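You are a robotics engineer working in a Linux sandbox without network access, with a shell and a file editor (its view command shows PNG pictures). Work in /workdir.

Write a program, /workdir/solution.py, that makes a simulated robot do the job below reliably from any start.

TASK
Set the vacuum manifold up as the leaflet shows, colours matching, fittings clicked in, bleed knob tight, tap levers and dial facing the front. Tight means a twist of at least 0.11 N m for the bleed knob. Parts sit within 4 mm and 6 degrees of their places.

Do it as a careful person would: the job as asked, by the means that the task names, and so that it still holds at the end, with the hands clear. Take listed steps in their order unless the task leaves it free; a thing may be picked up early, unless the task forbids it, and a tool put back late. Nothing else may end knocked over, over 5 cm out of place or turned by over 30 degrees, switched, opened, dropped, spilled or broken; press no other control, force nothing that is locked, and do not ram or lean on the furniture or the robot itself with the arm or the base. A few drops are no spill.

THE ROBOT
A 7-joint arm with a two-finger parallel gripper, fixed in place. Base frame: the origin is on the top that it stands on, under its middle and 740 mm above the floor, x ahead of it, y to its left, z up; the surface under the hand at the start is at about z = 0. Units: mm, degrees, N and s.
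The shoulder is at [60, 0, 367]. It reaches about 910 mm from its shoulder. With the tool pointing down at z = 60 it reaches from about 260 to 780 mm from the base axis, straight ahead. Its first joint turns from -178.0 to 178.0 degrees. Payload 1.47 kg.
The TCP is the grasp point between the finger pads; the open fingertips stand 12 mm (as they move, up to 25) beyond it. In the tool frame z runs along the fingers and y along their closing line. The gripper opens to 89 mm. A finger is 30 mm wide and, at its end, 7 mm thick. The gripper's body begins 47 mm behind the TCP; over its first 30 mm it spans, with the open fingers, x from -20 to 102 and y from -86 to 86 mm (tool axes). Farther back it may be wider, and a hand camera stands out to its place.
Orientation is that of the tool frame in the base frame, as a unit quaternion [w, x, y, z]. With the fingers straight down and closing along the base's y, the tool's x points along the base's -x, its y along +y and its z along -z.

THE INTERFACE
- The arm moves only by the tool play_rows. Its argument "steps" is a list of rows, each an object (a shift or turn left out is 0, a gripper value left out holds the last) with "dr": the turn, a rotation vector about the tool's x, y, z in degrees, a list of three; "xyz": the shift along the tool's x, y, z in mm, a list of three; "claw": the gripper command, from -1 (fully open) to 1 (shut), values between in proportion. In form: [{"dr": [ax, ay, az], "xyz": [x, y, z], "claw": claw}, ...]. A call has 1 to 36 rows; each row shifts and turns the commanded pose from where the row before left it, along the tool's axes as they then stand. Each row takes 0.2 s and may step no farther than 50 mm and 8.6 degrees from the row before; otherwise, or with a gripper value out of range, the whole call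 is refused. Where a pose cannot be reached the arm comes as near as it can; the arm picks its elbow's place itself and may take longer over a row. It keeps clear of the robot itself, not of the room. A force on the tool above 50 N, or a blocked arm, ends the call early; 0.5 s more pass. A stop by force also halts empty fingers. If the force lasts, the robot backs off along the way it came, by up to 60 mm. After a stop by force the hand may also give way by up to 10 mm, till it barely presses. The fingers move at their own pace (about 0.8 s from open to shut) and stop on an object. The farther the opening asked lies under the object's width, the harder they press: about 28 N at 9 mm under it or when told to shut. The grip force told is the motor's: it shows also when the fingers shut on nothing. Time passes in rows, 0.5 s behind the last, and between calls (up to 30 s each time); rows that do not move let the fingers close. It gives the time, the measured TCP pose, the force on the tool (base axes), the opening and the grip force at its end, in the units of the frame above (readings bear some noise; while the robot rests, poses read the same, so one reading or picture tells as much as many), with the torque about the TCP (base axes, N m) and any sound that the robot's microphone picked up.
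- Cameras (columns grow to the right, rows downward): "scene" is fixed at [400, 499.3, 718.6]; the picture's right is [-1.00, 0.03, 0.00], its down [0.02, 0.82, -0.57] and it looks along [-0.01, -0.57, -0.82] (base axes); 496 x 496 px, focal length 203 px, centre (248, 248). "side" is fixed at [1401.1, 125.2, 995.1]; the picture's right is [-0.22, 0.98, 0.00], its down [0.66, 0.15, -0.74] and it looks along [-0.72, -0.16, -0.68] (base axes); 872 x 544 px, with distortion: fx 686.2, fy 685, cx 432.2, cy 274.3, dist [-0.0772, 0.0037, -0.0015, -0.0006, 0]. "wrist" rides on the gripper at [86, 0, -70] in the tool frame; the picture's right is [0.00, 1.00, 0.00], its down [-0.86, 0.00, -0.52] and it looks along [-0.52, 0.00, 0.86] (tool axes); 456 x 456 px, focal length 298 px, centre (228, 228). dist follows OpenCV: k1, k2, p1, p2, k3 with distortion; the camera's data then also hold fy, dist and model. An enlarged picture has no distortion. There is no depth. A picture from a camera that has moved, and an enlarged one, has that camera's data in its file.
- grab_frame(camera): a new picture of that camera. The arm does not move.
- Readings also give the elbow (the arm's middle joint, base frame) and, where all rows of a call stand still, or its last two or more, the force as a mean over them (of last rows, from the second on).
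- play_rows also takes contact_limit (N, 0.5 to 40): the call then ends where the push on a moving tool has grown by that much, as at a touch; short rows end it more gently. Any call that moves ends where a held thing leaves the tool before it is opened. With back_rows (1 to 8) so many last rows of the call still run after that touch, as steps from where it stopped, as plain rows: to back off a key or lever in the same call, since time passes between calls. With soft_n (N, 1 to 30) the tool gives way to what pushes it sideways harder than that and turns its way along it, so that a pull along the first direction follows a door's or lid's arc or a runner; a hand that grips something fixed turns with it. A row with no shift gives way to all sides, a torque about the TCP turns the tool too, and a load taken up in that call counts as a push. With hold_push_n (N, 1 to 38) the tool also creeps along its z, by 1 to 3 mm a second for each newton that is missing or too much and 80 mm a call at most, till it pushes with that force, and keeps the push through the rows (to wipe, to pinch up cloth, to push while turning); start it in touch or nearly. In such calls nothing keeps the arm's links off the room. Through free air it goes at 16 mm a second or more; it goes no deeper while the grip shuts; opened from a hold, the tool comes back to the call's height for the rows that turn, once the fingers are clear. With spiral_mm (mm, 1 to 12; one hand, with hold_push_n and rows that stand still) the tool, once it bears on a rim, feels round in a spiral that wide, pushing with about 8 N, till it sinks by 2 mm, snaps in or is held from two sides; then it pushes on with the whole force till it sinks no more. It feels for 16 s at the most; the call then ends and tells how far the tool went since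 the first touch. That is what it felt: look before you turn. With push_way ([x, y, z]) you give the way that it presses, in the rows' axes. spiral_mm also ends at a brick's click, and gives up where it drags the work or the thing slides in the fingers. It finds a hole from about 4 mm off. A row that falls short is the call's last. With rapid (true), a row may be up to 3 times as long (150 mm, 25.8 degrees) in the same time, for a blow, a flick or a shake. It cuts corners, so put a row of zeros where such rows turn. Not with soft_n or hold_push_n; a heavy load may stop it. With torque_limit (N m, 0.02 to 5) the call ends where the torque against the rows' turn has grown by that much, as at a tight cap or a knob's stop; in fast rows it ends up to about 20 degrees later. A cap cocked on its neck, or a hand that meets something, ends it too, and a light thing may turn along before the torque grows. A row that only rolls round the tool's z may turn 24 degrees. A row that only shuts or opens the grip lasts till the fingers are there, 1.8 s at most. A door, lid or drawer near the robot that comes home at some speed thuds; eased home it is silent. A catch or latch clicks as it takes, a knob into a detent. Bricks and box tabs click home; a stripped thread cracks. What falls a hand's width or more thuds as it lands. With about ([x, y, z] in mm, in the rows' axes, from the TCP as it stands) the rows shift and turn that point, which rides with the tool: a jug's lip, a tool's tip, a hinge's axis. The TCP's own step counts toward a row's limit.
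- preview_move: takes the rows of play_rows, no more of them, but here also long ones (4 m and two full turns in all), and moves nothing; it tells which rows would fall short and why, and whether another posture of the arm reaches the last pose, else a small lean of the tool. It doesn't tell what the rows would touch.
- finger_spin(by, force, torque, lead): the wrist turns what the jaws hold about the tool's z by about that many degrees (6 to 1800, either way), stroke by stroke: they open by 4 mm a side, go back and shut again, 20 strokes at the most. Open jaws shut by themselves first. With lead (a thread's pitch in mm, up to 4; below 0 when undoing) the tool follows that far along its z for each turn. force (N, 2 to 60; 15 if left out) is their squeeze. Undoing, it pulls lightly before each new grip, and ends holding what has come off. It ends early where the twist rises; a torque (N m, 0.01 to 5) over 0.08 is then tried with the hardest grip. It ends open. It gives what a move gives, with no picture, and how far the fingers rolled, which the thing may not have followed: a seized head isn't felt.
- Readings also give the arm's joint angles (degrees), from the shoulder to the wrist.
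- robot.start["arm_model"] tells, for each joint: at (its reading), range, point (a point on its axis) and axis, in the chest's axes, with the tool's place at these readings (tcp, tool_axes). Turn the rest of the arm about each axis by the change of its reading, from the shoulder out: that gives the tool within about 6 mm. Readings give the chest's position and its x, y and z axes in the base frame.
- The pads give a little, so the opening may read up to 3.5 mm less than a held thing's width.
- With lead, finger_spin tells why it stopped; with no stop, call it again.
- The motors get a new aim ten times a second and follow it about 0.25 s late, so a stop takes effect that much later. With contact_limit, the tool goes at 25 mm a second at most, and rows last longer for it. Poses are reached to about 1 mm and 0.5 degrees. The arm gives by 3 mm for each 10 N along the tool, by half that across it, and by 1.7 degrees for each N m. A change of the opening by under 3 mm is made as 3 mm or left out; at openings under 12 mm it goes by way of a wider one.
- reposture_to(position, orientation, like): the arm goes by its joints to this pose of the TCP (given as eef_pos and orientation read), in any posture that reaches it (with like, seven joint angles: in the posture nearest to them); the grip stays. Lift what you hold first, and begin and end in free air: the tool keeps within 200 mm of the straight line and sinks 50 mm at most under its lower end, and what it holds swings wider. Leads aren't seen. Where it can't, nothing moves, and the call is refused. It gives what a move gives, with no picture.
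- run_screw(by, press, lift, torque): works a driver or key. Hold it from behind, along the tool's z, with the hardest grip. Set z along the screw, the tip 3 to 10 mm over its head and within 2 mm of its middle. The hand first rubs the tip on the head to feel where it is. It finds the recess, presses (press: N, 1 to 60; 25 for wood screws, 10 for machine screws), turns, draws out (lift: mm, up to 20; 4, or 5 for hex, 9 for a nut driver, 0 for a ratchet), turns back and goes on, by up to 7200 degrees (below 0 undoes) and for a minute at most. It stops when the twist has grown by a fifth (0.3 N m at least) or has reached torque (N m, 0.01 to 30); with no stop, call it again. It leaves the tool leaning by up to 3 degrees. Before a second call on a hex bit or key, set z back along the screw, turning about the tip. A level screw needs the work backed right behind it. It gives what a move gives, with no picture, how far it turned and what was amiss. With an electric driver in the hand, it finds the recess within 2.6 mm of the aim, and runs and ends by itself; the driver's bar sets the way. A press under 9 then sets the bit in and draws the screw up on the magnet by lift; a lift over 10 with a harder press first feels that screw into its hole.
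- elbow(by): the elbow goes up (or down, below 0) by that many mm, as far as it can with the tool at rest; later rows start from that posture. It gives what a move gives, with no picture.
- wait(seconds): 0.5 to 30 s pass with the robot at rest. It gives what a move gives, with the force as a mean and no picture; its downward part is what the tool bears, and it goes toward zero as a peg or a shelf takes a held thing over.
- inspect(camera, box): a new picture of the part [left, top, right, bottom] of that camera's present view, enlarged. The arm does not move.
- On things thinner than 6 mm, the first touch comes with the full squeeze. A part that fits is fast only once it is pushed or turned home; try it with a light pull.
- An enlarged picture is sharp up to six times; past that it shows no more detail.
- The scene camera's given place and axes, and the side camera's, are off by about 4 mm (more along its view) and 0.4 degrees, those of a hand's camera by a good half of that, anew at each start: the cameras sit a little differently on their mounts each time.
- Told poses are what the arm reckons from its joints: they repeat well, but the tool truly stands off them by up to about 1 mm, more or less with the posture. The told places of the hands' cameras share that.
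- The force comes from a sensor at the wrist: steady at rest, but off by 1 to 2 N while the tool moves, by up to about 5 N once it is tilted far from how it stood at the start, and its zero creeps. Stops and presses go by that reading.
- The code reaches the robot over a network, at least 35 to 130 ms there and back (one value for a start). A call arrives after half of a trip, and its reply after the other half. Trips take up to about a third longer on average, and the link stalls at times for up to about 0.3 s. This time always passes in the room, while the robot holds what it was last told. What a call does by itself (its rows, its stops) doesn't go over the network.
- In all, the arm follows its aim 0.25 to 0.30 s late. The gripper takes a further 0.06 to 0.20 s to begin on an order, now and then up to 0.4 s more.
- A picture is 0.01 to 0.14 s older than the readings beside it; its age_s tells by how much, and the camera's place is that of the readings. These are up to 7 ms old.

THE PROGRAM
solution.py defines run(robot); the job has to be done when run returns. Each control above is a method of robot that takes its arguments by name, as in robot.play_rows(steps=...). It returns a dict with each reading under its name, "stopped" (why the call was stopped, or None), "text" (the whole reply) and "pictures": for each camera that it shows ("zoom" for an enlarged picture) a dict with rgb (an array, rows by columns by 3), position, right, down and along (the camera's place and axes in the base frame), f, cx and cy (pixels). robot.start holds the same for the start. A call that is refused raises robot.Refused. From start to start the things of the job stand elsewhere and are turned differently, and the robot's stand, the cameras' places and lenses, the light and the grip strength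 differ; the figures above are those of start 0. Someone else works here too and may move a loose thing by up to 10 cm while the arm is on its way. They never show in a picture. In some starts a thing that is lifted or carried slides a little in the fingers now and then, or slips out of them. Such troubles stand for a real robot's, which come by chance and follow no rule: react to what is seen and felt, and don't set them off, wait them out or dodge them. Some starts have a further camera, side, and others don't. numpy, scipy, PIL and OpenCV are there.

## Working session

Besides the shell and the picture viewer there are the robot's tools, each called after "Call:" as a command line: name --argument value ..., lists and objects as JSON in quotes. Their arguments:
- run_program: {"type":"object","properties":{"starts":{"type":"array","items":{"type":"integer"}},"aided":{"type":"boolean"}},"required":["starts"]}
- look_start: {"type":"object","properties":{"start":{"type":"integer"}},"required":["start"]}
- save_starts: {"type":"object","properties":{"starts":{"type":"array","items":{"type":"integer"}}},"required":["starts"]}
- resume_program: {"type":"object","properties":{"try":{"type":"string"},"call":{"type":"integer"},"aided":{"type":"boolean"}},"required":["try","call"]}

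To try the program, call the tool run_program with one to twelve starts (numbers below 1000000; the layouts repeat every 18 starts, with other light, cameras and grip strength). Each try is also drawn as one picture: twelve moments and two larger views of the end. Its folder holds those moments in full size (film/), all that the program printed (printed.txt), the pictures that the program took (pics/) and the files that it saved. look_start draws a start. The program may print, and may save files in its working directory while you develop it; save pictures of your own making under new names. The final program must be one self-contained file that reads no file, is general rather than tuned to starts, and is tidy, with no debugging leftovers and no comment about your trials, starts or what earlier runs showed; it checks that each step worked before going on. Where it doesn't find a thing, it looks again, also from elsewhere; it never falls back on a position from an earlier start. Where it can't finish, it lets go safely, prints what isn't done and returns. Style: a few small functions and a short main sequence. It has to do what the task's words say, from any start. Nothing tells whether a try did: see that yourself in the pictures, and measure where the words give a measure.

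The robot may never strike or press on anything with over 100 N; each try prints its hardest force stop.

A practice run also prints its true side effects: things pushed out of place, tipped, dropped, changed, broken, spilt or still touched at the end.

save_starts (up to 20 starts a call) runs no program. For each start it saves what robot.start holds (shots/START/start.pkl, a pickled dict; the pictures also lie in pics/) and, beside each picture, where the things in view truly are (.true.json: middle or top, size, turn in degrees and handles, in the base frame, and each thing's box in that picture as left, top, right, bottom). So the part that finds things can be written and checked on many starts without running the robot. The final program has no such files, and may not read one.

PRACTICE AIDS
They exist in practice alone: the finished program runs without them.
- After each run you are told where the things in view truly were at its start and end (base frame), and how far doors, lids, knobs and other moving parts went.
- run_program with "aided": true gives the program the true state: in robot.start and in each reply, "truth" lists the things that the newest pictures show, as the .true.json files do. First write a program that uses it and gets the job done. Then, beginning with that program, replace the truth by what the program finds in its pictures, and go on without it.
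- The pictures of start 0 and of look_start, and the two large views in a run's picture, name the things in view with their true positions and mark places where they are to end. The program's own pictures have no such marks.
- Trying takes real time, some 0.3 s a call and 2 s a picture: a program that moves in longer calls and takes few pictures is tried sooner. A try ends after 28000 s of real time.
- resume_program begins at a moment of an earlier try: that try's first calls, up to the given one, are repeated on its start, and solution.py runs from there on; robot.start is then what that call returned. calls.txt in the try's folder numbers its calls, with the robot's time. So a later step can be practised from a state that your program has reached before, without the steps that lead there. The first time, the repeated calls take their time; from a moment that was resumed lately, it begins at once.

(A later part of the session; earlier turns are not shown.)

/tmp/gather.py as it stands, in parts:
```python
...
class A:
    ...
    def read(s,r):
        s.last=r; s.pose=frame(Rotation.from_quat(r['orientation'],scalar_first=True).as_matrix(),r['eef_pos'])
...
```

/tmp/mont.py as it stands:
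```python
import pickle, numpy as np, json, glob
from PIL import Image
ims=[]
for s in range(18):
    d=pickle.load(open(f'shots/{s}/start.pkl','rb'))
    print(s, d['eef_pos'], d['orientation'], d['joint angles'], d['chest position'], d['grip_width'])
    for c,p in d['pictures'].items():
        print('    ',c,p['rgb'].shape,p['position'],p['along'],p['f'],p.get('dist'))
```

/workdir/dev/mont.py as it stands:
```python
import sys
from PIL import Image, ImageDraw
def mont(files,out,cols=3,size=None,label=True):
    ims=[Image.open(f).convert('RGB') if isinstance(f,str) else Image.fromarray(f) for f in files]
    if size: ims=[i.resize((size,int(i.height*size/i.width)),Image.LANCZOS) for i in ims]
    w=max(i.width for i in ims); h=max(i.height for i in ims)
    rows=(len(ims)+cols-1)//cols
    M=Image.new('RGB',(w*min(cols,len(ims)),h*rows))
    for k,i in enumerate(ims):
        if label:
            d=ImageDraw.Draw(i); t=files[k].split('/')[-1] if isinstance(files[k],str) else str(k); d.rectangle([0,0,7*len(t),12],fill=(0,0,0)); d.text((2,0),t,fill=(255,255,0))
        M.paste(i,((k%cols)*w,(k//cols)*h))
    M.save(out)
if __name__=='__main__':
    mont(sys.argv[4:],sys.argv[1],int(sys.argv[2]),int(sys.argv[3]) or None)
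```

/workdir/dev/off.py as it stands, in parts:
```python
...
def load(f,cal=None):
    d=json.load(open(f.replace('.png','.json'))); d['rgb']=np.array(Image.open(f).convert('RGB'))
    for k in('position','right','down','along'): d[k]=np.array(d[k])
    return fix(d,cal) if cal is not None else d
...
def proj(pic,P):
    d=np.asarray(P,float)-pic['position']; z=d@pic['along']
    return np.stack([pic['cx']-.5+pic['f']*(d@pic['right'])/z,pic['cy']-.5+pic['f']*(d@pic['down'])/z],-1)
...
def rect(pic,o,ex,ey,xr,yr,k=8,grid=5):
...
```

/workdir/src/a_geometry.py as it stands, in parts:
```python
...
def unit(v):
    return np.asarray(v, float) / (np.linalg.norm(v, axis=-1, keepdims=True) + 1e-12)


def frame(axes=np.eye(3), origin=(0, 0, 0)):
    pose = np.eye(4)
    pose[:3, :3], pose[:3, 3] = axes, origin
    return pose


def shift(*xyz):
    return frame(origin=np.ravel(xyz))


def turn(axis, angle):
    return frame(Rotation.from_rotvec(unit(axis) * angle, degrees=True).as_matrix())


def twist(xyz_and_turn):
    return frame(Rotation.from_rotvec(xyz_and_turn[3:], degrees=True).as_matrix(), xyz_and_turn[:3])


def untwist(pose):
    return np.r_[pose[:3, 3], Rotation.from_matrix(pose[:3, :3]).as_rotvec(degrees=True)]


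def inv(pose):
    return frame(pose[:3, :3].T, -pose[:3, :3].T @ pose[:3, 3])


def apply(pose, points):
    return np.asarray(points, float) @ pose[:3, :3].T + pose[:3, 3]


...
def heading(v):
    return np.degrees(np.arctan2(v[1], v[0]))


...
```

```bash
cd /workdir
cat > /tmp/v.py <<'E'
import sys,pickle; sys.path.insert(0,'dev')
from mont import mont; from off import *
T=json.load(open('dev/truth.json'))
def best(s,P,z,half=32):
    d=pickle.load(open(f'runs/008_start{s}/survey.pkl','rb')); P=np.array(P,float)
    if len(P)==2: P=(d['M']@[P[0],P[1],z,1])[:3]
    c=[]
    for u in(-230,50,330):
        for p in d[u]:
            uv=proj(p,P)
            if uv.min()>20 and uv.max()<436: c.append((np.linalg.norm(p['position']-P),p))
    c.sort(key=lambda t:t[0])
    return [rect(p,P,[1,0,0],[0,1,0],(-half,half),(-half,half),128/half,1000) for _,p in c[:2]]
ims=[]
for s,n in[(1,'blue tap'),(2,'blue tap'),(8,'green tap'),(11,'yellow tap'),(13,'blue tap')]: ims+=best(s,T[str(s)][n]['centre'],0)
for s in(3,5,11,2): ims+=best(s,[115,-130],14,64)[:1]
for s in(3,5): ims+=best(s,T[str(s)]['small dial gauge']['centre'],0,40)
mont(ims,'/tmp/m.png',6)
ims=[]
for s in (0,5,8,14):
    p=load(f'shots/{s}/pics/000_side.png'); ims.append(rect(p,[0,0,100],[1,0,0],[0,1,0],(-250,250),(-250,250),.8,50))
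mont(ims,'/tmp/m2.png',4)
E
python3 /tmp/v.py
```

```text
(no output)
```

View /tmp/m.png

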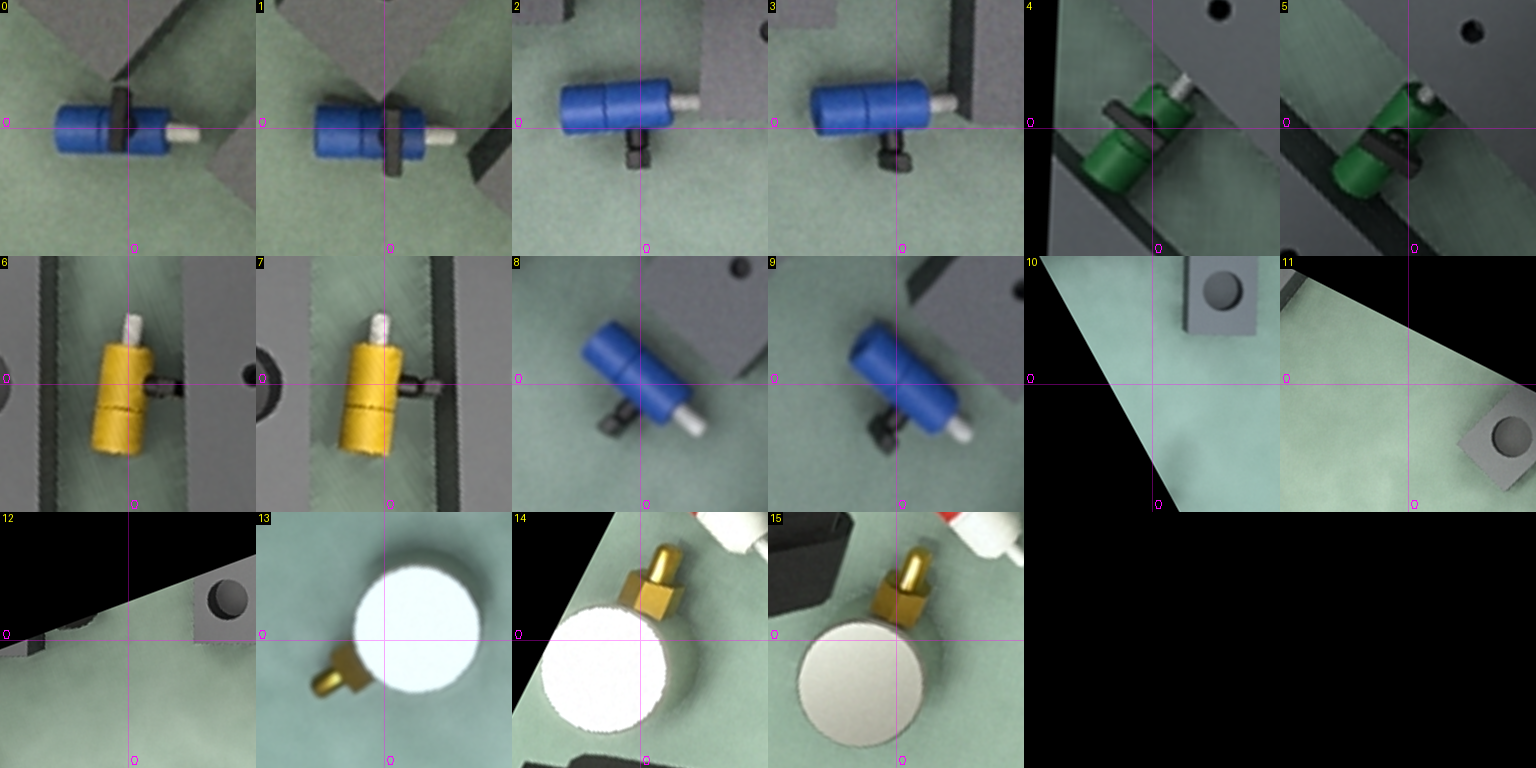

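View /tmp/m2.png

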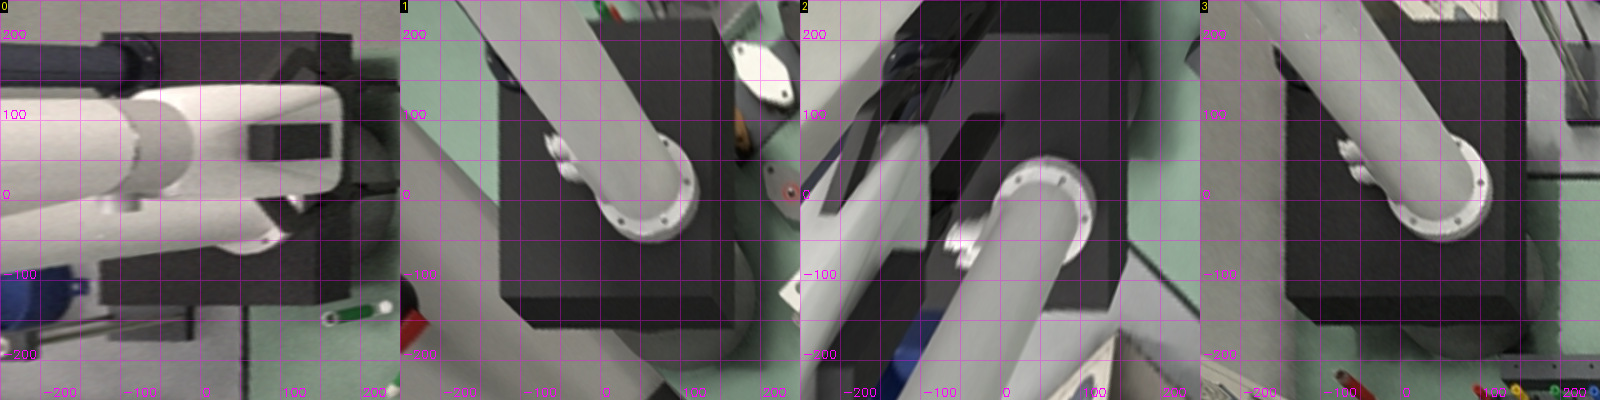

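```bash
cd /workdir
cat > src/b_models.py <<'E'

# ---------------------------------------------------------------- the parts

@dataclass
class Solid:
    """A convex piece of a thing: its paint, its corner points, and the layer it is drawn in."""
    paint: str
    points: np.ndarray
    layer: int = 0


def round_solid(paint, z0, z1, diameter, top_diameter=None, at=(0, 0), layer=0):
    angles = np.linspace(0, 2 * np.pi, 40, endpoint=False)
    rings = [np.c_[at[0] + d / 2 * np.cos(angles), at[1] + d / 2 * np.sin(angles), np.full(40, z)]
             for z, d in ((z0, diameter), (z1, top_diameter or diameter))]
    return Solid(paint, np.concatenate(rings), layer)


def box_solid(paint, xs, ys, zs, layer=0):
    return Solid(paint, np.array(list(itertools.product(xs, ys, zs)), float), layer)


def laid(solid, z):
    """A round solid with its axis laid along -y, at height z."""
    return Solid(solid.paint, apply(shift(0, 0, z) @ turn(X, 90), solid.points), solid.layer)


# Each thing has its origin under its foot, z up and its front toward -y. "own" is the part's own colour.
COLOURS = ("red", "yellow", "green", "blue")
PORT_X = dict(zip(COLOURS, (-80, -36, 36, 80)))
BAR_X = {"nipple": -66, "gauge": 0, "knob": 66}
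BAR_Y, BAR_TOP, TANK_FLOOR, TANK_RIM = -65, 34, 11, 97
SHAPES = {
    "manifold": [box_solid("blue", (-130, 130), (-86, 38), (0, 8)),
                 box_solid("any", (-85, 85), (BAR_Y - 14, BAR_Y + 14), (8, BAR_TOP), 1),
                 box_solid("white", (-85, 85), (BAR_Y - 14, BAR_Y + 14), (BAR_TOP, BAR_TOP), 2),
                 *[round_solid("hole", BAR_TOP, BAR_TOP, 8.4, at=(x, BAR_Y), layer=3) for x in BAR_X.values()]],
    "carrier": [box_solid("any", (-111.5, 111.5), (-20.5, 20.5), (0, 29)),
                box_solid("white", (-109, 109), (-18.5, 18.5), (32, 32), 1),
                *[round_solid("hole", 32, 32, 19.2, at=(x, 0), layer=2) for x in PORT_X.values()],
                round_solid("white", 32, 76, 16, layer=3)],
    "lid": [box_solid("any", (-120, 120), (-29, 29), (21.5, 33)),
            box_solid("white", (-120, 120), (-29, 29), (33, 33), 1),
            *[round_solid(colour, 33, 33, 31.6, at=(x, 0), layer=2) for colour, x in PORT_X.items()],
            *[round_solid("any", 33, 43, 14, 12, at=(x, 0), layer=3) for x in PORT_X.values()]],
    "vial": [round_solid("glass", 0, 60, 18.4, layer=-1), round_solid("own", 22, 56, 18.6),
             round_solid("any", 58, 58, 18.6)],
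    "knob": [round_solid("yellow", 0, 7, 7.6), round_solid("yellow", 7, 14, 14), round_solid("black", 14, 28, 28)],
    "nipple": [round_solid("yellow", 0.3, 12, 8.8), round_solid("yellow", 12.3, 27.7, 16),
               round_solid("yellow", 28, 46, 8.8)],
    "gauge": [round_solid("yellow", 0.3, 11, 8), box_solid("yellow", (-7.5, 7.5), (-7.5, 7.5), (11, 20)),
              laid(round_solid("metal", -11, 11, 40), 40)],
    "tap": [round_solid("white", 0, 8, 4.5), round_solid("own", 8, 35, 12.6),
            laid(round_solid("black", 6.3, 10.5, 6), 15.5), box_solid("black", (-8, 8), (-15.5, -10.5), (13, 18))],
    "cartridge": [round_solid("white", 0, 8, 4.5), round_solid("white", 8, 12, 11, 17.3),
                  round_solid("white", 12, 26.2, 17.3), round_solid("own", 26.2, 64.3, 17.4),
                  round_solid("white", 64.3, 70, 17.3), round_solid("white", 70, 72, 22)],
}
E
cat > /tmp/st.py <<'E'
import sys,pickle; sys.path.insert(0,'dev')
exec(open('src/a_geometry.py').read()); exec(open('src/b_models.py').read())
from off import proj,json
from PIL import Image
T=json.load(open('dev/truth.json'))
import glob,collections
H=Image.new('RGB',(1500,750),'white'); from PIL import ImageDraw; D=ImageDraw.Draw(H)
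for f in sorted(glob.glob('runs/00[78]_start*/survey.pkl')):
    s=f.split('start')[1].split('/')[0]; d=pickle.load(open(f,'rb')); tiles=[p for u in(-230,50,330) for p in d[u]]
    px=np.concatenate([p['rgb'][::4,::4].reshape(-1,3) for p in tiles]).astype(float)+4
    ch=np.log(px[:,[0,2]]/px[:,[1]]); ok=(px[:,1]>110)&(ch[:,0]<-.06)&(ch[:,0]>-.45); tab=np.median(ch[ok],0)
    wh=(px[:,1]>170)&(px.max(1)<250)&(ch[:,0]>tab[0]+.12)
    print(s,'table',tab.round(3),'white-table',(np.median(ch[wh],0)-tab).round(3),'V',np.percentile(px[ok,1],[5,50,95]),'dark',np.percentile(px[:,1],[1,5,10]))
    S=collections.defaultdict(list); S['table']=px[ok][::60]; S['rest']=px[~ok][::40]
    for n,t in T[s].items():
        c=np.array(t['centre'],float); a=np.radians(t['yaw']); u=np.array([np.cos(a),np.sin(a),0]); v=np.array([-u[1],u[0],0])
        if 'cartridge' in n: pts=[(n.split()[0],c-u*k+v*j) for k in(-4,5,12,20) for j in(-5,0,5)]+[('white',c+u*19+v*j) for j in(-4,0,4)]
        elif 'nipple' in n: pts=[('brass',c+u*k+v*j) for k in(-2,0,2) for j in(-3,0,3)]
        else: continue
        for k,P in pts:
            for p in tiles:
                uv=proj(p,P).round().astype(int)
                if uv.min()>0 and uv.max()<455: S[k].append(p['rgb'][uv[1],uv[0]]+4.)
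    for k,col in dict(rest='grey',table='lightgreen',red='red',yellow='gold',green='green',blue='blue',brass='brown',white='cyan').items():
        for q in S[k]:
            a,b=np.log(q[[0,2]]/q[1])-tab; D.ellipse([300+a*230,330-b*190,302+a*230,332-b*190],fill=col)
            if abs(a)<.7 and abs(b)<.7: D.ellipse([1100+a*700,740-q.max()*2.8,1102+a*700,742-q.max()*2.8],fill=col)
for k in np.arange(-2,2.1,.5):
    D.line([300+k*230,0,300+k*230,750],fill='pink'); D.text((302+k*230,2),str(k),fill='black'); D.line([0,330-k*190,780,330-k*190],fill='pink'); D.text((2,332-k*190),str(k),fill='black')
for k in np.arange(-.4,.6,.1): D.line([1100+k*700,0,1100+k*700,750],fill='pink'); D.text((1102+k*700,2),f'{k:.1f}',fill='black')
for k in range(0,260,50): D.line([800,740-k*2.8,1500,740-k*2.8],fill='pink'); D.text((800,740-k*2.8),str(k),fill='black')
H.save('/tmp/m.png')
E
python3 /tmp/st.py
```

```text
0 table [-0.13 -0.09] white-table [0.15 0.04] V [135. 186. 222.] dark [25. 44. 53.]
1 table [-0.13 -0.15] white-table [0.15 0.07] V [115. 141. 166.] dark [17. 29. 34.]
11 table [-0.13 -0.11] white-table [0.15 0.05] V [135. 177. 208.] dark [26. 44. 49.]
13 table [-0.16 -0.06] white-table [0.17 0.04] V [115. 145. 168.] dark [17. 31. 36.]
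14 table [-0.11 -0.15] white-table [0.16 0.04] V [120. 158. 179.] dark [21. 34. 39.]
2 table [-0.12 -0.08] white-table [0.16 0.04] V [123. 158. 186.] dark [19. 34. 40.]
3 table [-0.21 -0.06] white-table [0.17 0.04] V [118. 157. 195.] dark [20. 36. 43.]
5 table [-0.16 -0.12] white-table [0.16 0.04] V [124. 169. 198.] dark [24. 39. 46.]
8 table [-0.18 -0.08] white-table [0.16 0.05] V [116. 138. 157.] dark [15. 27. 32.]
```

View /tmp/m.png

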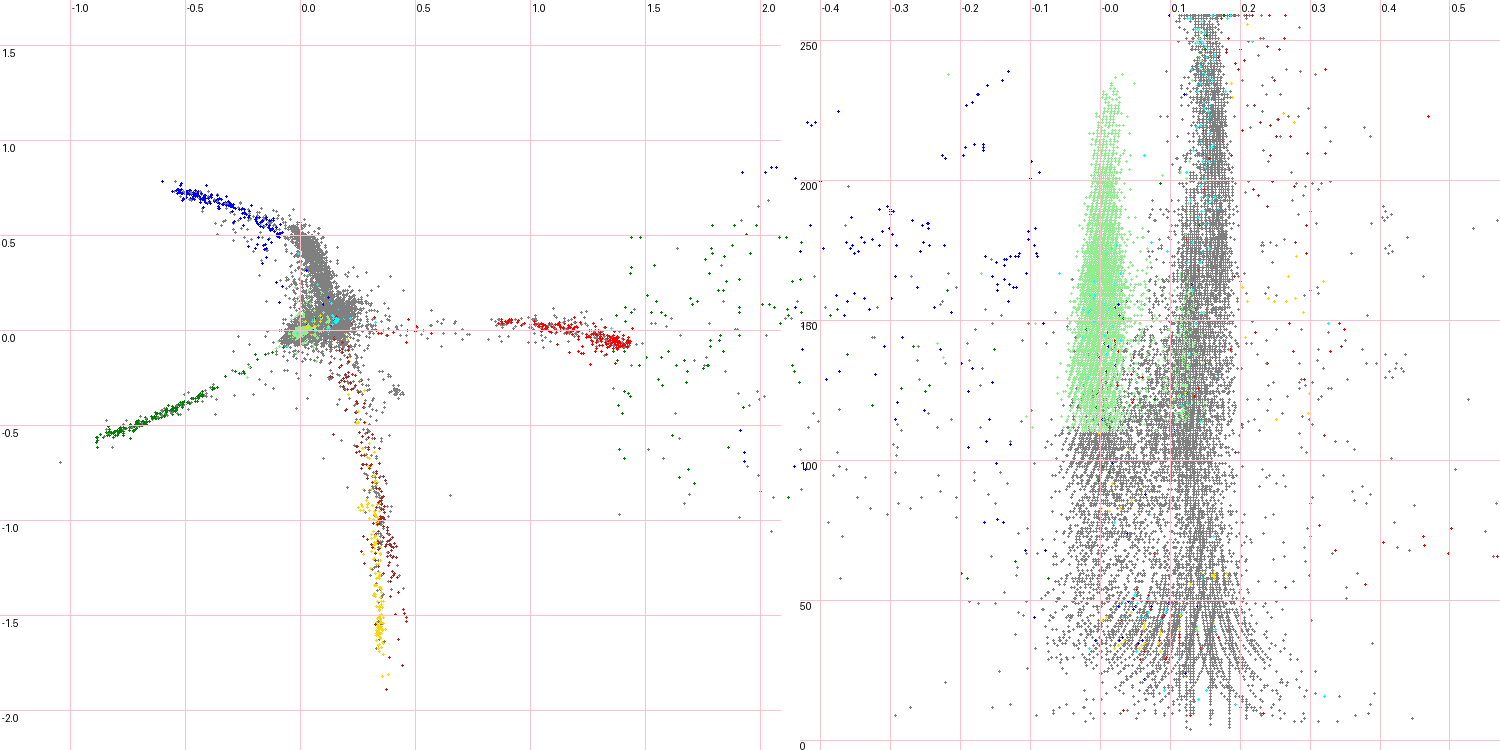

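```bash
cd /workdir; cat > src/b_models.py <<'E'

# ---------------------------------------------------------------- the things

@dataclass
class Solid:
    """A convex piece of a thing between two like rings of points. Higher layers are drawn over lower ones.

    The paint "own" is the part's colour, "any" hides what is behind it, and "glass" is only in the way.
    """
    paint: str
    rings: np.ndarray
    layer: int = 0

    def moved(self, pose):
        return Solid(self.paint, apply(pose, self.rings), self.layer)

    def surface(self, spacing):
        low, high = self.rings
        for ring in (0, 1):
            closed = np.r_[self.rings[ring], self.rings[ring, :1]]
            steps = np.ceil(np.linalg.norm(np.diff(closed, axis=0), axis=1) / spacing).astype(int) if not ring else steps
            at = np.concatenate([i + np.arange(n) / n for i, n in enumerate(steps)])
            dense = np.stack([np.interp(at, np.arange(len(closed)), column) for column in closed.T], 1)
            low, high = (low, dense) if ring else (dense, high)
        sheets = [(low, high), (low, low.mean(0)), (high, high.mean(0))]
        return np.concatenate([np.linspace(a, b, int(np.linalg.norm(a - b, axis=1).min() / spacing) + 2).reshape(-1, 3)
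                               for a, b in sheets])


def drum(paint, z0, z1, diameter, top_diameter=None, at=(0, 0), layer=0):
    angles = np.linspace(0, 2 * np.pi, 40, endpoint=False)
    return Solid(paint, np.array([np.c_[at[0] + d / 2 * np.cos(angles), at[1] + d / 2 * np.sin(angles), np.full(40, z)]
                                  for z, d in ((z0, diameter), (z1, top_diameter or diameter))]), layer)


def block(paint, xs, ys, zs, layer=0):
    corners = [(xs[0], ys[0]), (xs[1], ys[0]), (xs[1], ys[1]), (xs[0], ys[1])]
    return Solid(paint, np.array([[(x, y, z) for x, y in corners] for z in zs], float), layer)


def facing_front(z):
    return shift(0, 0, z) @ turn(X, 90)


# Each thing has its origin under its foot, z up and its front toward -y.
COLOURS = ("red", "yellow", "green", "blue")
PORT_X = dict(zip(COLOURS, (-80, -36, 36, 80)))
BAR_X = {"nipple": -66, "gauge": 0, "knob": 66}
BAR_Y, BAR_TOP, TANK_FLOOR, TANK_RIM, RACK_TOP = -65, 34, 11, 97, 18
SHAPES = {
    "manifold": [block("blue", (-130, 130), (-86, 38), (0, 8)),
                 block("any", (-85, 85), (BAR_Y - 14, BAR_Y + 14), (8, BAR_TOP), 1),
                 block("white", (-85, 85), (BAR_Y - 14, BAR_Y + 14), (BAR_TOP, BAR_TOP), 2),
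                 *[drum("hole", BAR_TOP, BAR_TOP, 8.4, at=(x, BAR_Y), layer=3) for x in BAR_X.values()],
                 *[block("any", (-120, 120), ys, (8, TANK_RIM), 4) for ys in ((-29, -24), (24, 29))],
                 *[block("any", xs, (-29, 29), (8, TANK_RIM), 4) for xs in ((-120, -115), (115, 120))]],
    "leaflet": [block("white", (-200, 200), (0, 300), (0, 0)).moved(turn(X, 60))],
    "carrier": [block("any", (-111.5, 111.5), (-20.5, 20.5), (0, 8)),
                block("any", (-109, 109), (-18.5, 18.5), (8, 32)),
                block("white", (-109, 109), (-18.5, 18.5), (32, 32), 1),
                *[drum("hole", 32, 32, 19.2, at=(x, 0), layer=2) for x in PORT_X.values()],
                drum("any", 32, 76, 16, layer=3)],
    "lid": [block("any", (-120, 120), (-29, 29), (21.5, 33)),
            block("white", (-120, 120), (-29, 29), (33, 33), 1),
            *[drum(colour, 33, 33, 31.6, at=(x, 0), layer=2) for colour, x in PORT_X.items()],
            *[drum("any", 33, 43, 14, 12, at=(x, 0), layer=3) for x in PORT_X.values()]],
    "vial": [drum("glass", 0, 60, 18.4), drum("own", 22, 56, 18.6), drum("any", 59, 59, 18.6)],
    "knob": [drum("yellow", 0, 7, 7.6), drum("yellow", 7, 14, 14), drum("black", 14, 28, 28)],
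    "nipple": [drum("yellow", 0.3, 12, 8.8), drum("yellow", 12.3, 27.7, 16), drum("yellow", 28, 46, 8.8)],
    "gauge": [drum("yellow", 0.3, 11, 8), block("yellow", (-7.5, 7.5), (-7.5, 7.5), (11, 20)),
              *[drum(paint, z0, z1, d).moved(facing_front(40))
                for paint, z0, z1, d in (("metal", -11, -11, 39), ("any", -10, 10, 40), ("metal", 11, 11, 39))]],
    "tap": [drum("white", 0, 8, 4.5), drum("own", 8, 35, 12.6), drum("black", 6.3, 10.5, 6).moved(facing_front(15.5)),
            block("black", (-8, 8), (-15.5, -10.5), (13, 18))],
    "cartridge": [drum("white", 0, 8, 4.5), drum("white", 8, 12, 11, 17.3), drum("white", 12, 26.2, 17.3),
                  drum("own", 26.2, 64.3, 17.4), drum("white", 64.3, 70, 17.3), drum("white", 70, 72, 22)],
}


def cloud_of(solids, spacing=2.5):
    points = np.concatenate([solid.surface(spacing) for solid in solids if solid.paint != "hole"])
    return points[np.unique(np.round(points / (0.7 * spacing)), axis=0, return_index=True)[1]]


CLOUDS = {kind: cloud_of(solids, 5 if kind == "leaflet" else 2.5) for kind, solids in SHAPES.items()}


def lying(height, spin=0, lean=90):
    """A pose on the bench with the foot toward +x and the foot's middle at this height."""
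    return shift(0, 0, height) @ turn(Y, -lean) @ turn(Z, spin)


def standing(*heights):
    return [shift(0, 0, z) for z in heights]


# How a thing is found: the paint of a telltale patch, the patch's middle, its area, and how the thing may rest.
SIGNS = {
    "manifold": ("white", (0, BAR_Y, BAR_TOP), (2500, 8000), standing(0)),
    "lid": ("red", (PORT_X["red"], 0, 33), (350, 900), standing(0)),
    "carrier": ("white", (0, 0, 30), (3500, 14000), standing(0)),
    "vial": ("own", (0, 0, 39), (50, 1100), standing(0) + [lying(9.3)]),
    "knob": ("black", (0, 0, 23), (350, 1100), standing(0, RACK_TOP - 7) + [lying(3.1, lean=54)]),
    "nipple": ("yellow", (0, 0, 22), (170, 750), [lying(8)]),
    "gauge": ("yellow", (0, 0, 12), (70, 450), [lying(11, 90)]),
    "tap": ("own", (0, 0, 23), (60, 520), standing(RACK_TOP - 8) + [lying(6.3, spin) for spin in (-8, 90, 188)]),
    "cartridge": ("own", (0, 0, 45), (350, 1000), [lying(8.8), lying(20.2, lean=100)]),
}


@dataclass(eq=False)
class Thing:
    kind: str
    colour: str = ""
    pose: np.ndarray = None
    done: bool = False

    def __str__(self):
        return f"{self.colour} {self.kind}".strip()

    def paint(self, name):
        return self.colour if name == "own" else name

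    def at(self, pose):
        return Thing(self.kind, self.colour, pose)

    def cloud(self):
        return apply(self.pose, CLOUDS[self.kind])

    def middle(self):
        return apply(self.pose, (CLOUDS[self.kind].min(0) + CLOUDS[self.kind].max(0)) / 2)


# ---------------------------------------------------------------- the hand's shape

CAMERA = frame(np.array([[0, 1, 0], [-.8553, 0, -.5181], [-.5181, 0, .8553]]).T, (86, 0, -70))
FULLY_OPEN = 88


def fingertip(opening):
    """How far the fingertips stand beyond the TCP."""
    return np.interp(opening, (0, 22, 45, 67, 89), (24, 24.3, 23, 19, 12))


def hand_boxes(opening):
    """The hand's +y half as boxes (x, y, z ranges) in the tool frame, the pad first."""
    y, tip = opening / 2, fingertip(opening)
    elbow = np.interp(opening, (0, 45, 89), (52, 72, 87))
    return np.array([[(-15, 15), (y, y + 7), (tip - 38, tip)],
                     [(-7, 7), (y + 7, y + 14), (tip - 40, tip - 8)],
                     [(-12, 12), (y + 2, y + 19), (tip - 52, tip - 39)],
                     [(-12, 12), (y + 2, y + 33), (tip - 70, tip - 49)],
                     [(-6, 6), (y + 20, elbow), (tip - 100, tip - 56)],
                     [(-27, 31), (-52, 52), (-85, -47)],
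                     [(-39, 39), (-52, 52), (-170, -85)],
                     [(-56, 80), (-17, 17), (-132, -80)],
                     [(76, 110), (-15, 15), (-100, -64)],
                     [(-55, 55), (-58, 58), (-300, -150)]], float)
E
cat > src/c_vision.py <<'E'

# ---------------------------------------------------------------- pictures

def ramp(value, low, high):
    return np.clip((value - low) / (high - low), 0, 1)


def chroma(rgb):
    return np.log((rgb[..., [0, 2]] + 6) / (rgb[..., [1]] + 6))


def bench_tint(rgb):
    """The chroma of the pale green bench, against which all other colours are judged."""
    pixels = rgb.reshape(-1, 3).astype(np.float32)
    tints = chroma(pixels[pixels[:, 1] > 90])
    greenness = -tints.sum(1)
    likely = tints[(greenness > 0.14) & (greenness < 0.45) & (np.abs(tints).max(1) < 0.35)]
    return np.median(likely, axis=0) if len(likely) > 0.05 * len(pixels) else None


def levelled(rgb, tint):
    """The picture with its brightness scaled so that the bench is at 170."""
    rgb = rgb.astype(np.float32)
    bench = rgb[..., 1][(np.abs(chroma(rgb) - tint).max(-1) < 0.05) & (rgb[..., 1] > 60)]
    return rgb * (np.clip(170 / np.median(bench), 0.7, 1.6) if bench.size > 0.01 * rgb.size else 1)


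def paint_maps(rgb, tint):
    """For each paint, how well each pixel matches it, from 0 to 1."""
    smooth = cv2.GaussianBlur(rgb, (0, 0), 0.7)
    a, b = np.moveaxis(chroma(smooth) - np.float32(tint), -1, 0)
    light = smooth.max(-1) / 170
    lit = ramp(light, 0.15, 0.25)
    maps = {"red": ramp(a, 0.35, 0.6) * ramp(b, -0.55, -0.35) * lit,
            "yellow": ramp(-b, 0.12, 0.35) * ramp(a, 0.02, 0.14) * ramp(a + 0.6 * b, 0.45, 0.25) * lit,
            "green": ramp(-a, 0.12, 0.28) * ramp(b, 0.1, 0) * lit,
            "blue": ramp(b, 0.17, 0.3) * lit}
    plain = 1 - np.maximum.reduce(list(maps.values()))
    grey = plain * ramp(a, 0.05, 0.11)
    maps.update(metal=grey * ramp(light, 0.3, 0.45), white=grey * ramp(light, 0.6, 0.9),
                black=plain * ramp(light, 0.66, 0.48), hole=ramp(light, 1.25, 0.5),
                bench=plain * ramp(a, 0.11, 0.05) * ramp(light, 0.2, 0.3))
    return maps


def lookup(image, pixels):
    pixels = np.float32(pixels)
    return cv2.remap(image, pixels[..., 0], pixels[..., 1], cv2.INTER_LINEAR, borderMode=cv2.BORDER_REPLICATE)


def fill(image, outline, value):
    cv2.fillConvexPoly(image, np.int32(np.round(np.clip(outline, -5000, 5000) * 16)), value, shift=4)


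class View:
    """A picture of the wrist camera, with the place it was taken from."""

    def __init__(self, rgb, f, centre, tool, lens, opening, tint):
        self.rgb, self.f, self.centre = rgb, f, np.asarray(centre) - 0.5
        self.tool, self.opening, self.size = tool, opening, rgb.shape[:2]
        self.paints = paint_maps(rgb, tint)
        self.set_lens(lens)
        self.fingers = np.zeros(self.size, np.uint8)
        for xs, ys, zs in hand_boxes(opening)[:4]:
            for side in (1, -1):
                corners = block("any", xs + (-1, 1), side * (ys + (0, 1)), zs + (0, 1)).rings.reshape(-1, 3)
                fill(self.fingers, cv2.convexHull(np.float32(self.project(apply(tool, corners)))), 1)

    def set_lens(self, lens):
        self.pose = self.tool @ lens
        self.eye = self.pose[:3, 3]

    def project(self, points):
        local = (points - self.eye) @ self.pose[:3, :3]
        return self.centre + self.f * local[..., :2] / np.maximum(local[..., 2:], 5)

    def rays(self, pixels):
        flat = (np.asarray(pixels, float) - self.centre) / self.f
        return flat @ self.pose[:3, :2].T + self.pose[:3, 2]

    def at_height(self, pixels, z):
        rays = self.rays(pixels)
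        return self.eye + rays * (z - self.eye[2]) / np.minimum(rays[..., 2:], -0.05)

    def scale(self, point):
        """Pixels per mm at a point."""
        return self.f / max((point - self.eye) @ self.pose[:3, 2], 5)

    def shows(self, points, margin=2):
        pixels = self.project(points)
        inside = ((pixels > margin) & (pixels < np.array(self.size[::-1]) - margin - 1)).all(-1)
        u, v = np.where(inside[:, None], pixels, 0).round().astype(int).T
        between_fingers = np.abs((points - self.tool[:3, 3]) @ self.tool[:3, 1]) < self.opening / 2 + 2
        return inside & ((self.fingers[v, u] == 0) | between_fingers)


def draw(thing, view):
    """The thing's solids as seen: (paint, outline in the picture, the same in space), the farthest first."""
    drawn = []
    for solid in SHAPES[thing.kind]:
        if solid.paint != "glass":
            points = apply(thing.pose, solid.rings.reshape(-1, 3))
            pixels = view.project(points)
            hull = cv2.convexHull(np.float32(pixels), returnPoints=False)[:, 0]
            order = (solid.layer, -np.linalg.norm(points.mean(0) - view.eye))
            drawn.append((order, thing.paint(solid.paint), pixels[hull], points[hull]))
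    return [item[1:] for item in sorted(drawn, key=lambda item: item[0])]


def silhouettes(things, view):
    mask = np.zeros(view.size, np.uint8)
    for thing in things:
        for _, outline, _ in draw(thing, view):
            fill(mask, outline, 1)
    return mask


def likeness(thing, view):
    """How well the picture bears out the thing at its pose, from 0 to 1, and what share of the thing it shows."""
    drawn = draw(thing, view)
    shown = view.shows(np.concatenate([points for _, _, points in drawn])).mean()
    if shown < 0.3:
        return 0, 0
    rim = max(2, int(2.5 * view.scale(thing.pose[:3, 3])))
    pixels = np.concatenate([outline for _, outline, _ in drawn])
    low = np.maximum(pixels.min(0).astype(int) - rim - 1, 0)
    high = np.minimum(pixels.max(0).astype(int) + rim + 2, view.size[::-1])
    crop = np.s_[low[1]:high[1], low[0]:high[0]]
    paints = ["", *dict.fromkeys(paint for paint, _, _ in drawn)]
    labels = np.zeros((high - low)[::-1], np.uint8)
    for paint, outline, _ in drawn:
        fill(labels, outline - low, paints.index(paint))
    clear = (view.fingers[crop] == 0) | (np.linalg.norm(thing.middle() - view.tool[:3, 3]) < 45)
    scores, weights = [], []
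    for index, paint in enumerate(paints):
        area = (labels == index) & clear
        if paint in ("", "any", "hole") or area.sum() < 12:
            continue
        score = view.paints[paint][crop][area].mean()
        if paint == thing.paint(SIGNS.get(thing.kind, [""])[0]):
            around = (cv2.dilate(np.uint8(area), np.ones((2 * rim + 1,) * 2)) > 0) & ~area & clear
            around &= labels != (paints.index("any") if "any" in paints else -1)
            score -= 0.7 * view.paints[paint][crop][around].sum() / max(around.sum(), 1)
        scores.append(max(score, 0))
        weights.append(area.sum() ** 0.25)
    return (np.average(np.square(scores) ** 0.25, weights=weights) ** 2, shown) if scores else (0, 0)


def likeness_in(thing, views):
    scores, shares = np.transpose([likeness(thing, view) for view in views])
    return scores @ shares / max(shares.sum(), 0.8)


def outline_samples(thing, view):
    """Points on the thing's visible paint borders: in space, in the picture, outward normals, paints within."""
    drawn = draw(thing, view)
    labels = np.zeros(view.size, np.float32)
    for index, (_, outline, _) in enumerate(drawn):
        fill(labels, outline, index + 1)
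    paints = np.array([""] + [paint for paint, _, _ in drawn])
    for index, (paint, outline, points) in enumerate(drawn):
        sides = np.roll(outline, -1, 0) - outline
        lengths = np.linalg.norm(sides, axis=1)
        ends = np.r_[0, np.cumsum(lengths)]
        if paint == "any" or ends[-1] < 10:
            continue
        at = np.arange(1, ends[-1], max(2.5, ends[-1] / 110))
        side = np.searchsorted(ends, at) - 1
        share = ((at - ends[side]) / lengths[side])[:, None]
        spots = points[side] * (1 - share) + np.roll(points, -1, 0)[side] * share
        pixels = view.project(spots)
        normals = unit(sides[side][:, ::-1] * (1, -1))
        normals *= np.sign(((pixels - outline.mean(0)) * normals).sum(1))[:, None]
        within, beyond = (labels[tuple(np.clip(pixels + k * normals, 0, np.array(view.size[::-1]) - 1)
                                       .round().astype(int).T[::-1])].astype(int) for k in (-2, 2))
        keep = (within == index + 1) & (paints[beyond] != paint) & (beyond <= index) & view.shows(spots, 4)
        if keep.any():
            yield spots[keep], pixels[keep], normals[keep], paint


def find_edges(thing, view, reach):
    """Points of the thing, and for each the plane through the camera in which its edge is seen, with a weight."""
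    scale = view.scale(thing.middle())
    steps = np.arange(-int(reach * scale) - 7, int(reach * scale) + 7.1, 0.5)
    found = [np.zeros((0, 7))]
    for spots, pixels, normals, paint in outline_samples(thing, view):
        line = pixels[:, None] + steps[:, None] * normals[:, None]
        drop = -gaussian_filter1d(lookup(view.paints[paint], line), 4, axis=1, order=1) * 10
        slope = np.linalg.norm(gaussian_filter1d(lookup(view.rgb, line), 1.6, axis=1, order=1), axis=2)
        nearness = np.exp(-0.5 * (steps / (reach * scale + 1.5)) ** 2)
        peaks = (slope >= np.roll(slope, 1, 1)) & (slope >= np.roll(slope, -1, 1))
        merit = peaks * np.maximum(drop, 0) * np.sqrt(slope) * nearness
        rows, best = np.arange(len(line)), merit[:, 1:-1].argmax(1) + 1
        before, top, after = (slope[rows, best + k] for k in (-1, 0, 1))
        offset = steps[best] + 0.25 * np.clip((after - before) / (2 * top - before - after + 1e-6), -1, 1)
        edge = pixels + offset[:, None] * normals
        planes = unit(np.cross(view.rays(edge), view.rays(edge + normals[:, ::-1] * (1, -1))))
        weight = ramp(drop[rows, best], 0.1, 0.5) * ramp(top, 1, 4) * (np.abs(offset) < reach * scale + 2.5)
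        found.append(np.c_[spots, planes, weight][weight > 0])
    return np.concatenate(found)


ON_BENCH = (10, 10, 0.05, 0.02, 0.02, 15)


def fit(thing, views, leeway=ON_BENCH, axes=np.eye(3), reaches=(5, 3, 1.5, 0.8), lens=None):
    """The thing, moved till its edges match the pictures; leeway is how far it may be off along and about axes.

    With a lens (the camera's pose on the hand), that is fitted too and changed in place.
    """
    pivot, start = frame(axes, thing.middle()), thing.pose
    first_lens = None if lens is None else lens.copy()
    leeway = np.r_[leeway, (2, 2, 3, 0.3, 0.3, 0.3)]
    change = np.zeros(12)
    for reach in reaches:
        rows = []
        for view in views:
            edges = find_edges(thing, view, reach)
            spots, planes, weight = edges[:, :3], edges[:, 3:6], edges[:, 6]
            noise = 0.05 + 0.4 / view.scale(thing.middle())
            slopes = [np.c_[planes @ at[:3, :3], np.radians(np.cross(spots - at[:3, 3], planes) @ at[:3, :3])]
                      for at in (pivot, view.pose)]
            rows.append(np.c_[slopes[0], -slopes[1] * (lens is not None), ((spots - view.eye) * planes).sum(1),
                              np.full(len(edges), noise), weight * min(1, 60 / (weight.sum() + 1))])
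        rows = np.concatenate(rows)
        slopes, (gaps, noise, weight) = rows[:, :12], rows[:, 12:].T
        step = np.zeros(12)
        for spread in (reach, reach / 2, reach / 4, reach / 8):
            trust = weight / noise ** 2 / (1 + ((gaps + slopes @ step) / (noise + spread / 2)) ** 2) ** 2
            step = -np.linalg.solve((slopes.T * trust) @ slopes + np.diag(leeway ** -2.0),
                                    (slopes.T * trust) @ gaps + change / leeway ** 2)
        change += step
        thing = thing.at(pivot @ twist(change[:6]) @ inv(pivot) @ start)
        if lens is not None:
            lens[:] = first_lens @ twist(change[6:])
            for view in views:
                view.set_lens(lens)
    return thing


def patches(thing, view, known):
    """Middle and long direction, in the picture, of each patch that could be the thing's telltale one."""
    paint, _, (least, most), _ = SIGNS[thing.kind]
    mask = np.uint8((view.paints[thing.paint(paint)] > 0.5) & (known == 0) & (view.fingers == 0))
    if paint in ("black", "white"):
        width = int((15 if paint == "black" else 4) * view.f / view.eye[2]) | 1
        mask = cv2.morphologyEx(cv2.medianBlur(mask, 5), cv2.MORPH_OPEN,
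                                cv2.getStructuringElement(cv2.MORPH_ELLIPSE, (width, width)))
    for contour in cv2.findContours(mask, cv2.RETR_EXTERNAL, cv2.CHAIN_APPROX_NONE)[0]:
        if len(contour) > 11:
            flat = np.float32(view.at_height(contour[:, 0], 20)[:, :2])
            moments = cv2.moments(cv2.convexHull(flat))
            if least < moments["m00"] < most:
                middle = np.array([moments["m10"] / moments["m00"], moments["m01"] / moments["m00"], 20])
                yield view.project(middle), heading((moments["mu20"] - moments["mu02"], 2 * moments["mu11"])) / 2


def guesses(thing, view, known):
    """Poses in which the thing would account for a patch in the picture."""
    _, sign, _, rests = SIGNS[thing.kind]
    for pixel, direction in patches(thing, view, known):
        for rest in rests:
            upright = rest[2, 2] > 0.99
            if thing.kind in ("vial", "knob") and upright:
                count = 1
            elif thing.kind in ("lid", "gauge", "knob") or (thing.kind == "tap" and upright):
                count = 60 if thing.kind == "lid" else 18
            else:
                count = 2
            spot = view.at_height(pixel, apply(rest, sign)[2])
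            turned = [turn(Z, direction + k * 360 / count) @ rest for k in range(count)]
            yield [shift(spot - apply(pose, sign)) @ pose for pose in turned]


def resting_fit(thing, views, reaches=(5, 3, 1.5, 0.8)):
    """Fits a thing that rests somewhere; one that lies on its side may also roll and slant a little."""
    if thing.pose[2, 2] > 0.99:
        return fit(thing, views, reaches=reaches)
    axes = turn(Z, heading(thing.pose[:3, 2]))[:3, :3]
    roll = 10 if thing.kind == "tap" else 0.02
    return fit(thing, views, (10, 10, 0.1, roll, 0.1, 15), axes, reaches)


def search(thing, views, others, allowed=lambda point: True):
    """The best explanation of the pictures by this thing, apart from the other things, and its likeness."""
    found = []
    for view in views:
        for poses in guesses(thing, view, silhouettes(others, view)):
            options = [thing.at(pose) for pose in poses]
            if allowed(options[0].middle()):
                found += sorted(((likeness(option, view)[0], option) for option in options), key=lambda o: -o[0])[:2]
    found = sorted(((likeness_in(option, views), option) for score, option in found if score > 0.25),
                   key=lambda o: -o[0])
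    fitted = [resting_fit(option, views) for _, option in found[:8]]
    return max(((likeness_in(option, views), option) for option in fitted), key=lambda o: o[0], default=(0, None))[::-1]
E
cat > dev/tv.py <<'E'
import sys,pickle,glob,json,time
for f in ('a_geometry','b_models','c_vision'): exec(open(f'/workdir/src/{f}.py').read())
sys.path.insert(0,'/workdir/dev')
from mont import mont
np.set_printoptions(precision=2, suppress=True, linewidth=160)
TRUTH=json.load(open('/workdir/dev/truth.json'))
def mk(tiles,tint,lens=CAMERA,opening=88.8):
    p=tiles[0]; tool=frame(np.stack([p['right'],p['down'],p['along']],1),p['position'])@inv(CAMERA)
    t=[levelled(q['rgb'],tint) for q in tiles]
    rgb=t[0] if len(t)==1 else np.concatenate([np.concatenate(t[:2],1),np.concatenate(t[2:],1)])
    return View(rgb,p['f'],(p['cx'],p['cy']),tool,lens,opening,tint)
def overlay(view,things,k=1):
    im=cv2.resize(np.clip(view.rgb,0,255).astype(np.uint8),None,fx=k,fy=k,interpolation=cv2.INTER_CUBIC)
    for t in things:
        if t is None or t.pose is None: continue
        for paint,o,_ in draw(t,view):
            if paint!='any': cv2.polylines(im,[np.int32(np.clip((o+.5)*k-.5,-9000,9000)*16)],True,(255,0,255),1,cv2.LINE_AA,4)
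    c,_=cv2.findContours(cv2.resize(view.fingers,None,fx=k,fy=k),cv2.RETR_LIST,cv2.CHAIN_APPROX_NONE); cv2.drawContours(im,c,-1,(0,255,255),1)
    return im
NAMES={'carrier':'vial carrier','lid':'manifold lid','nipple':'brass hose nipple','gauge':'small dial gauge'}
def truth_err(s,t):
    n=NAMES.get(t.kind,str(t)); T=TRUTH[str(int(s)%18)]
    if n not in T: return None
    return t.middle()-T[n]['centre']
E
cat > /tmp/t1.py <<'E'
exec(open('/workdir/dev/tv.py').read())
for f in sorted(glob.glob('runs/00[78]_start*/survey.pkl')):
    s=f.split('start')[1].split('/')[0]
    if len(sys.argv)>1 and s not in sys.argv[1:]: continue
    d=pickle.load(open(f,'rb')); tint=bench_tint(d['first']['rgb']); t0=time.time()
    first=mk([d['first']],tint); m0,sc0=search(Thing('manifold'),[first],[])
    views=[mk(d[u],tint) for u in(-230,50,330)]
    M,sc=search(Thing('manifold'),views,[]); print('==',s,tint,'first %.2f'%sc0,'manifold %.2f'%sc,untwist(M.pose), None if m0 is None else untwist(inv(M.pose)@m0.pose))
    Lf=fit(Thing('leaflet',pose=M.pose@shift(-60,135,0)),views,(30,30,.05,.02,.02,5),reaches=(40,20,10,5,2)); print('  leaflet',untwist(inv(M.pose)@Lf.pose))
    things=[M,Lf]; out=[]
    for t in [Thing('lid'),Thing('carrier')]+[Thing(k,c) for k in('cartridge','vial','tap') for c in COLOURS]+[Thing(k) for k in('nipple','gauge','knob')]:
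        r,sc=search(t,views,[x for x in things if x.kind!='manifold'],lambda p:-420<apply(inv(M.pose),p)[0]<560)
        if r is None: out.append(f'{t} NONE'); continue
        if sc>.4: things.append(r)
        e=truth_err(s,r); out.append(f'{t.colour[:1]}{t.kind[:4]} {sc:.2f}'+(f' !!{np.linalg.norm(e):.0f}' if e is not None and np.linalg.norm(e)>7 else '')+(f' {apply(inv(M.pose),r.middle()).round()}' if e is None else ''))
    print('  ','; '.join(out),'t',round(time.time()-t0))
    mont([overlay(v,things) for v in views[1:]],f'/tmp/o{s}.png',2)
E
python3 /tmp/t1.py
```

```text
== 0 [-0.12 -0.09] first 0.55 manifold 0.86 [ 499.85 -233.37   -0.02   -0.      0.    179.97] [-23.92   2.13   0.02   0.    -0.     0.21]
  leaflet [-63.85 153.68   0.    -0.    -0.    -1.99]
   lid 0.90 !!10; carr 0.74; rcart 0.87; ycart 0.91; gcart 0.81; bcart 0.79; rvial 0.61; yvial 0.78; gvial 0.66; bvial 0.58; rtap 0.89; ytap 0.84; gtap 0.75; btap 0.69; nipp 0.69; gaug 0.67; knob 0.62 [-394.   52.   11.] t 8
== 1 [-0.13 -0.15] first 0.82 manifold 0.80 [445.24  24.23   0.01  -0.    -0.   -44.94] [ 1.84 -0.6  -0.01  0.    0.   -0.06]
  leaflet [-63.13 144.21   0.    -0.     0.    -1.24]
   lid 0.85 !!10; carr 0.83; rcart 0.71; ycart 0.74; gcart 0.83; bcart 0.80; rvial 0.57; yvial 0.82; gvial 0.74; bvial 0.67; rtap 0.85; ytap 0.88; gtap 0.88; btap 0.63; nipp 0.77; gaug 0.82; knob NONE t 8
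== 11 [-0.12 -0.11] first 0.85 manifold 0.80 [352.48 282.38  -0.01   0.    -0.    -0.18] [ 2.07 -0.72  0.01 -0.   -0.    0.05]
  leaflet [-62.53 148.76   0.02  -0.    -0.    -2.1 ]
   lid 0.83 !!11; carr 0.79; rcart 0.81; ycart 0.86; gcart 0.83; bcart 0.86; rvial 0.59 !!246; yvial 0.72; gvial 0.58; bvial 0.61 !!177; red tap NONE; ytap 0.81; gtap 0.85; btap 0.84; nipp 0.47; gaug 0.83; knob 0.56 [ 101. -121.   14.] t 9
== 13 [-0.16 -0.06] first 0.00 manifold 0.77 [448.33 -52.06  -0.    -0.    -0.   -45.46] None
  leaflet [-51.96 153.38   0.02  -0.    -0.01  -1.7 ]
   lid 0.84 !!11; carr 0.60; rcart 0.81; ycart 0.76; gcart 0.77; bcart 0.79; rvial 0.54 !!363; yvial 0.57 !!282; gvial 0.30 !!180; bvial 0.65; red tap NONE; ytap 0.85; gtap 0.80; btap 0.67; nipp 0.32 !!261; gaug 0.87; knob 0.30 [234.  48.  14.] t 8
== 14 [-0.11 -0.14] first 0.55 manifold 0.82 [ 114.51 -449.28   -0.      0.      0.     89.93] [-0.26  0.26  0.   -0.   -0.    0.02]
  leaflet [-65.44 131.33   0.01  -0.     0.01  -0.96]
   lid 0.86 !!11; carr 0.76; rcart 0.87; ycart 0.81; gcart 0.69; bcart 0.84; rvial 0.60 !!164; yvial 0.55 !!271; gvial 0.73; bvial 0.59; rtap 0.30 !!700; ytap 0.55 !!423; gtap 0.87; btap 0.86; nipp 0.75; gaug 0.57 !!229; knob 0.63 [-393.   50.   11.] t 8
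== 2 [-0.12 -0.08] first 0.62 manifold 0.80 [398.52 333.1   -0.     0.     0.    -0.06] [-1.04 -2.08  0.   -0.   -0.    0.28]
  leaflet [-50.03 143.46   0.    -0.     0.     1.49]
   lid 0.88 !!11; carr 0.34 !!577; rcart 0.81; ycart 0.81; gcart 0.82; bcart 0.86; rvial 0.59 !!167; yvial 0.75; gvial 0.75; bvial 0.76; rtap 0.33 !!672; ytap 0.91; gtap 0.87; btap 0.71; nipp 0.77; gaug 0.88; knob 0.44 [ 121. -149.   14.] t 10
== 3 [-0.21 -0.06] first 0.73 manifold 0.80 [402.21 282.07  -0.01   0.    -0.    -0.22] [ 2.31 -1.35  0.01 -0.    0.    0.31]
  leaflet [-50.68 142.43   0.02  -0.    -0.01  -0.07]
   lid 0.89 !!11; carr 0.57 !!234; rcart 0.80; ycart 0.88; gcart 0.85; bcart 0.88; rvial 0.61 !!277; yvial 0.78; gvial 0.72; bvial 0.67; rtap 0.28 !!269; ytap 0.94; gtap 0.89; btap 0.79; nipp 0.75; gaug 0.83; knob 0.59 [  49. -154.   11.] t 8
== 5 [-0.16 -0.12] first 0.35 manifold 0.73 [550.53 -83.47   0.    -0.     0.   -44.59] [-53.74  -1.44  -0.     0.    -0.    -2.68]
  leaflet [-64.67 143.27  -0.    -0.     0.    -2.69]
   lid 0.83 !!10; carr 0.77; rcart 0.73; ycart 0.84 !!17; gcart 0.74; bcart 0.85; rvial 0.62; yvial 0.79; gvial 0.74; bvial 0.64 !!310; rtap 0.84; ytap 0.81; gtap 0.83; btap 0.26 !!318; nipp 0.80; gaug 0.87; knob 0.70 [  55. -114.   14.] t 9
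== 8 [-0.18 -0.08] first 0.00 manifold 0.79 [ 515.93  189.44    0.01   -0.      0.   -135.03] None
  leaflet [-44.04 150.46   0.     0.     0.    -0.27]
   lid 0.78 !!12; carr 0.75; rcart 0.77; ycart 0.84; gcart 0.71; bcart 0.66; rvial 0.75; yvial 0.71; gvial 0.40 !!194; bvial 0.78; rtap 0.83; ytap 0.85; gtap 0.18 !!287; btap 0.70; nipp 0.72; gaug 0.82; knob 0.39 [  84. -131.   14.] t 9
```

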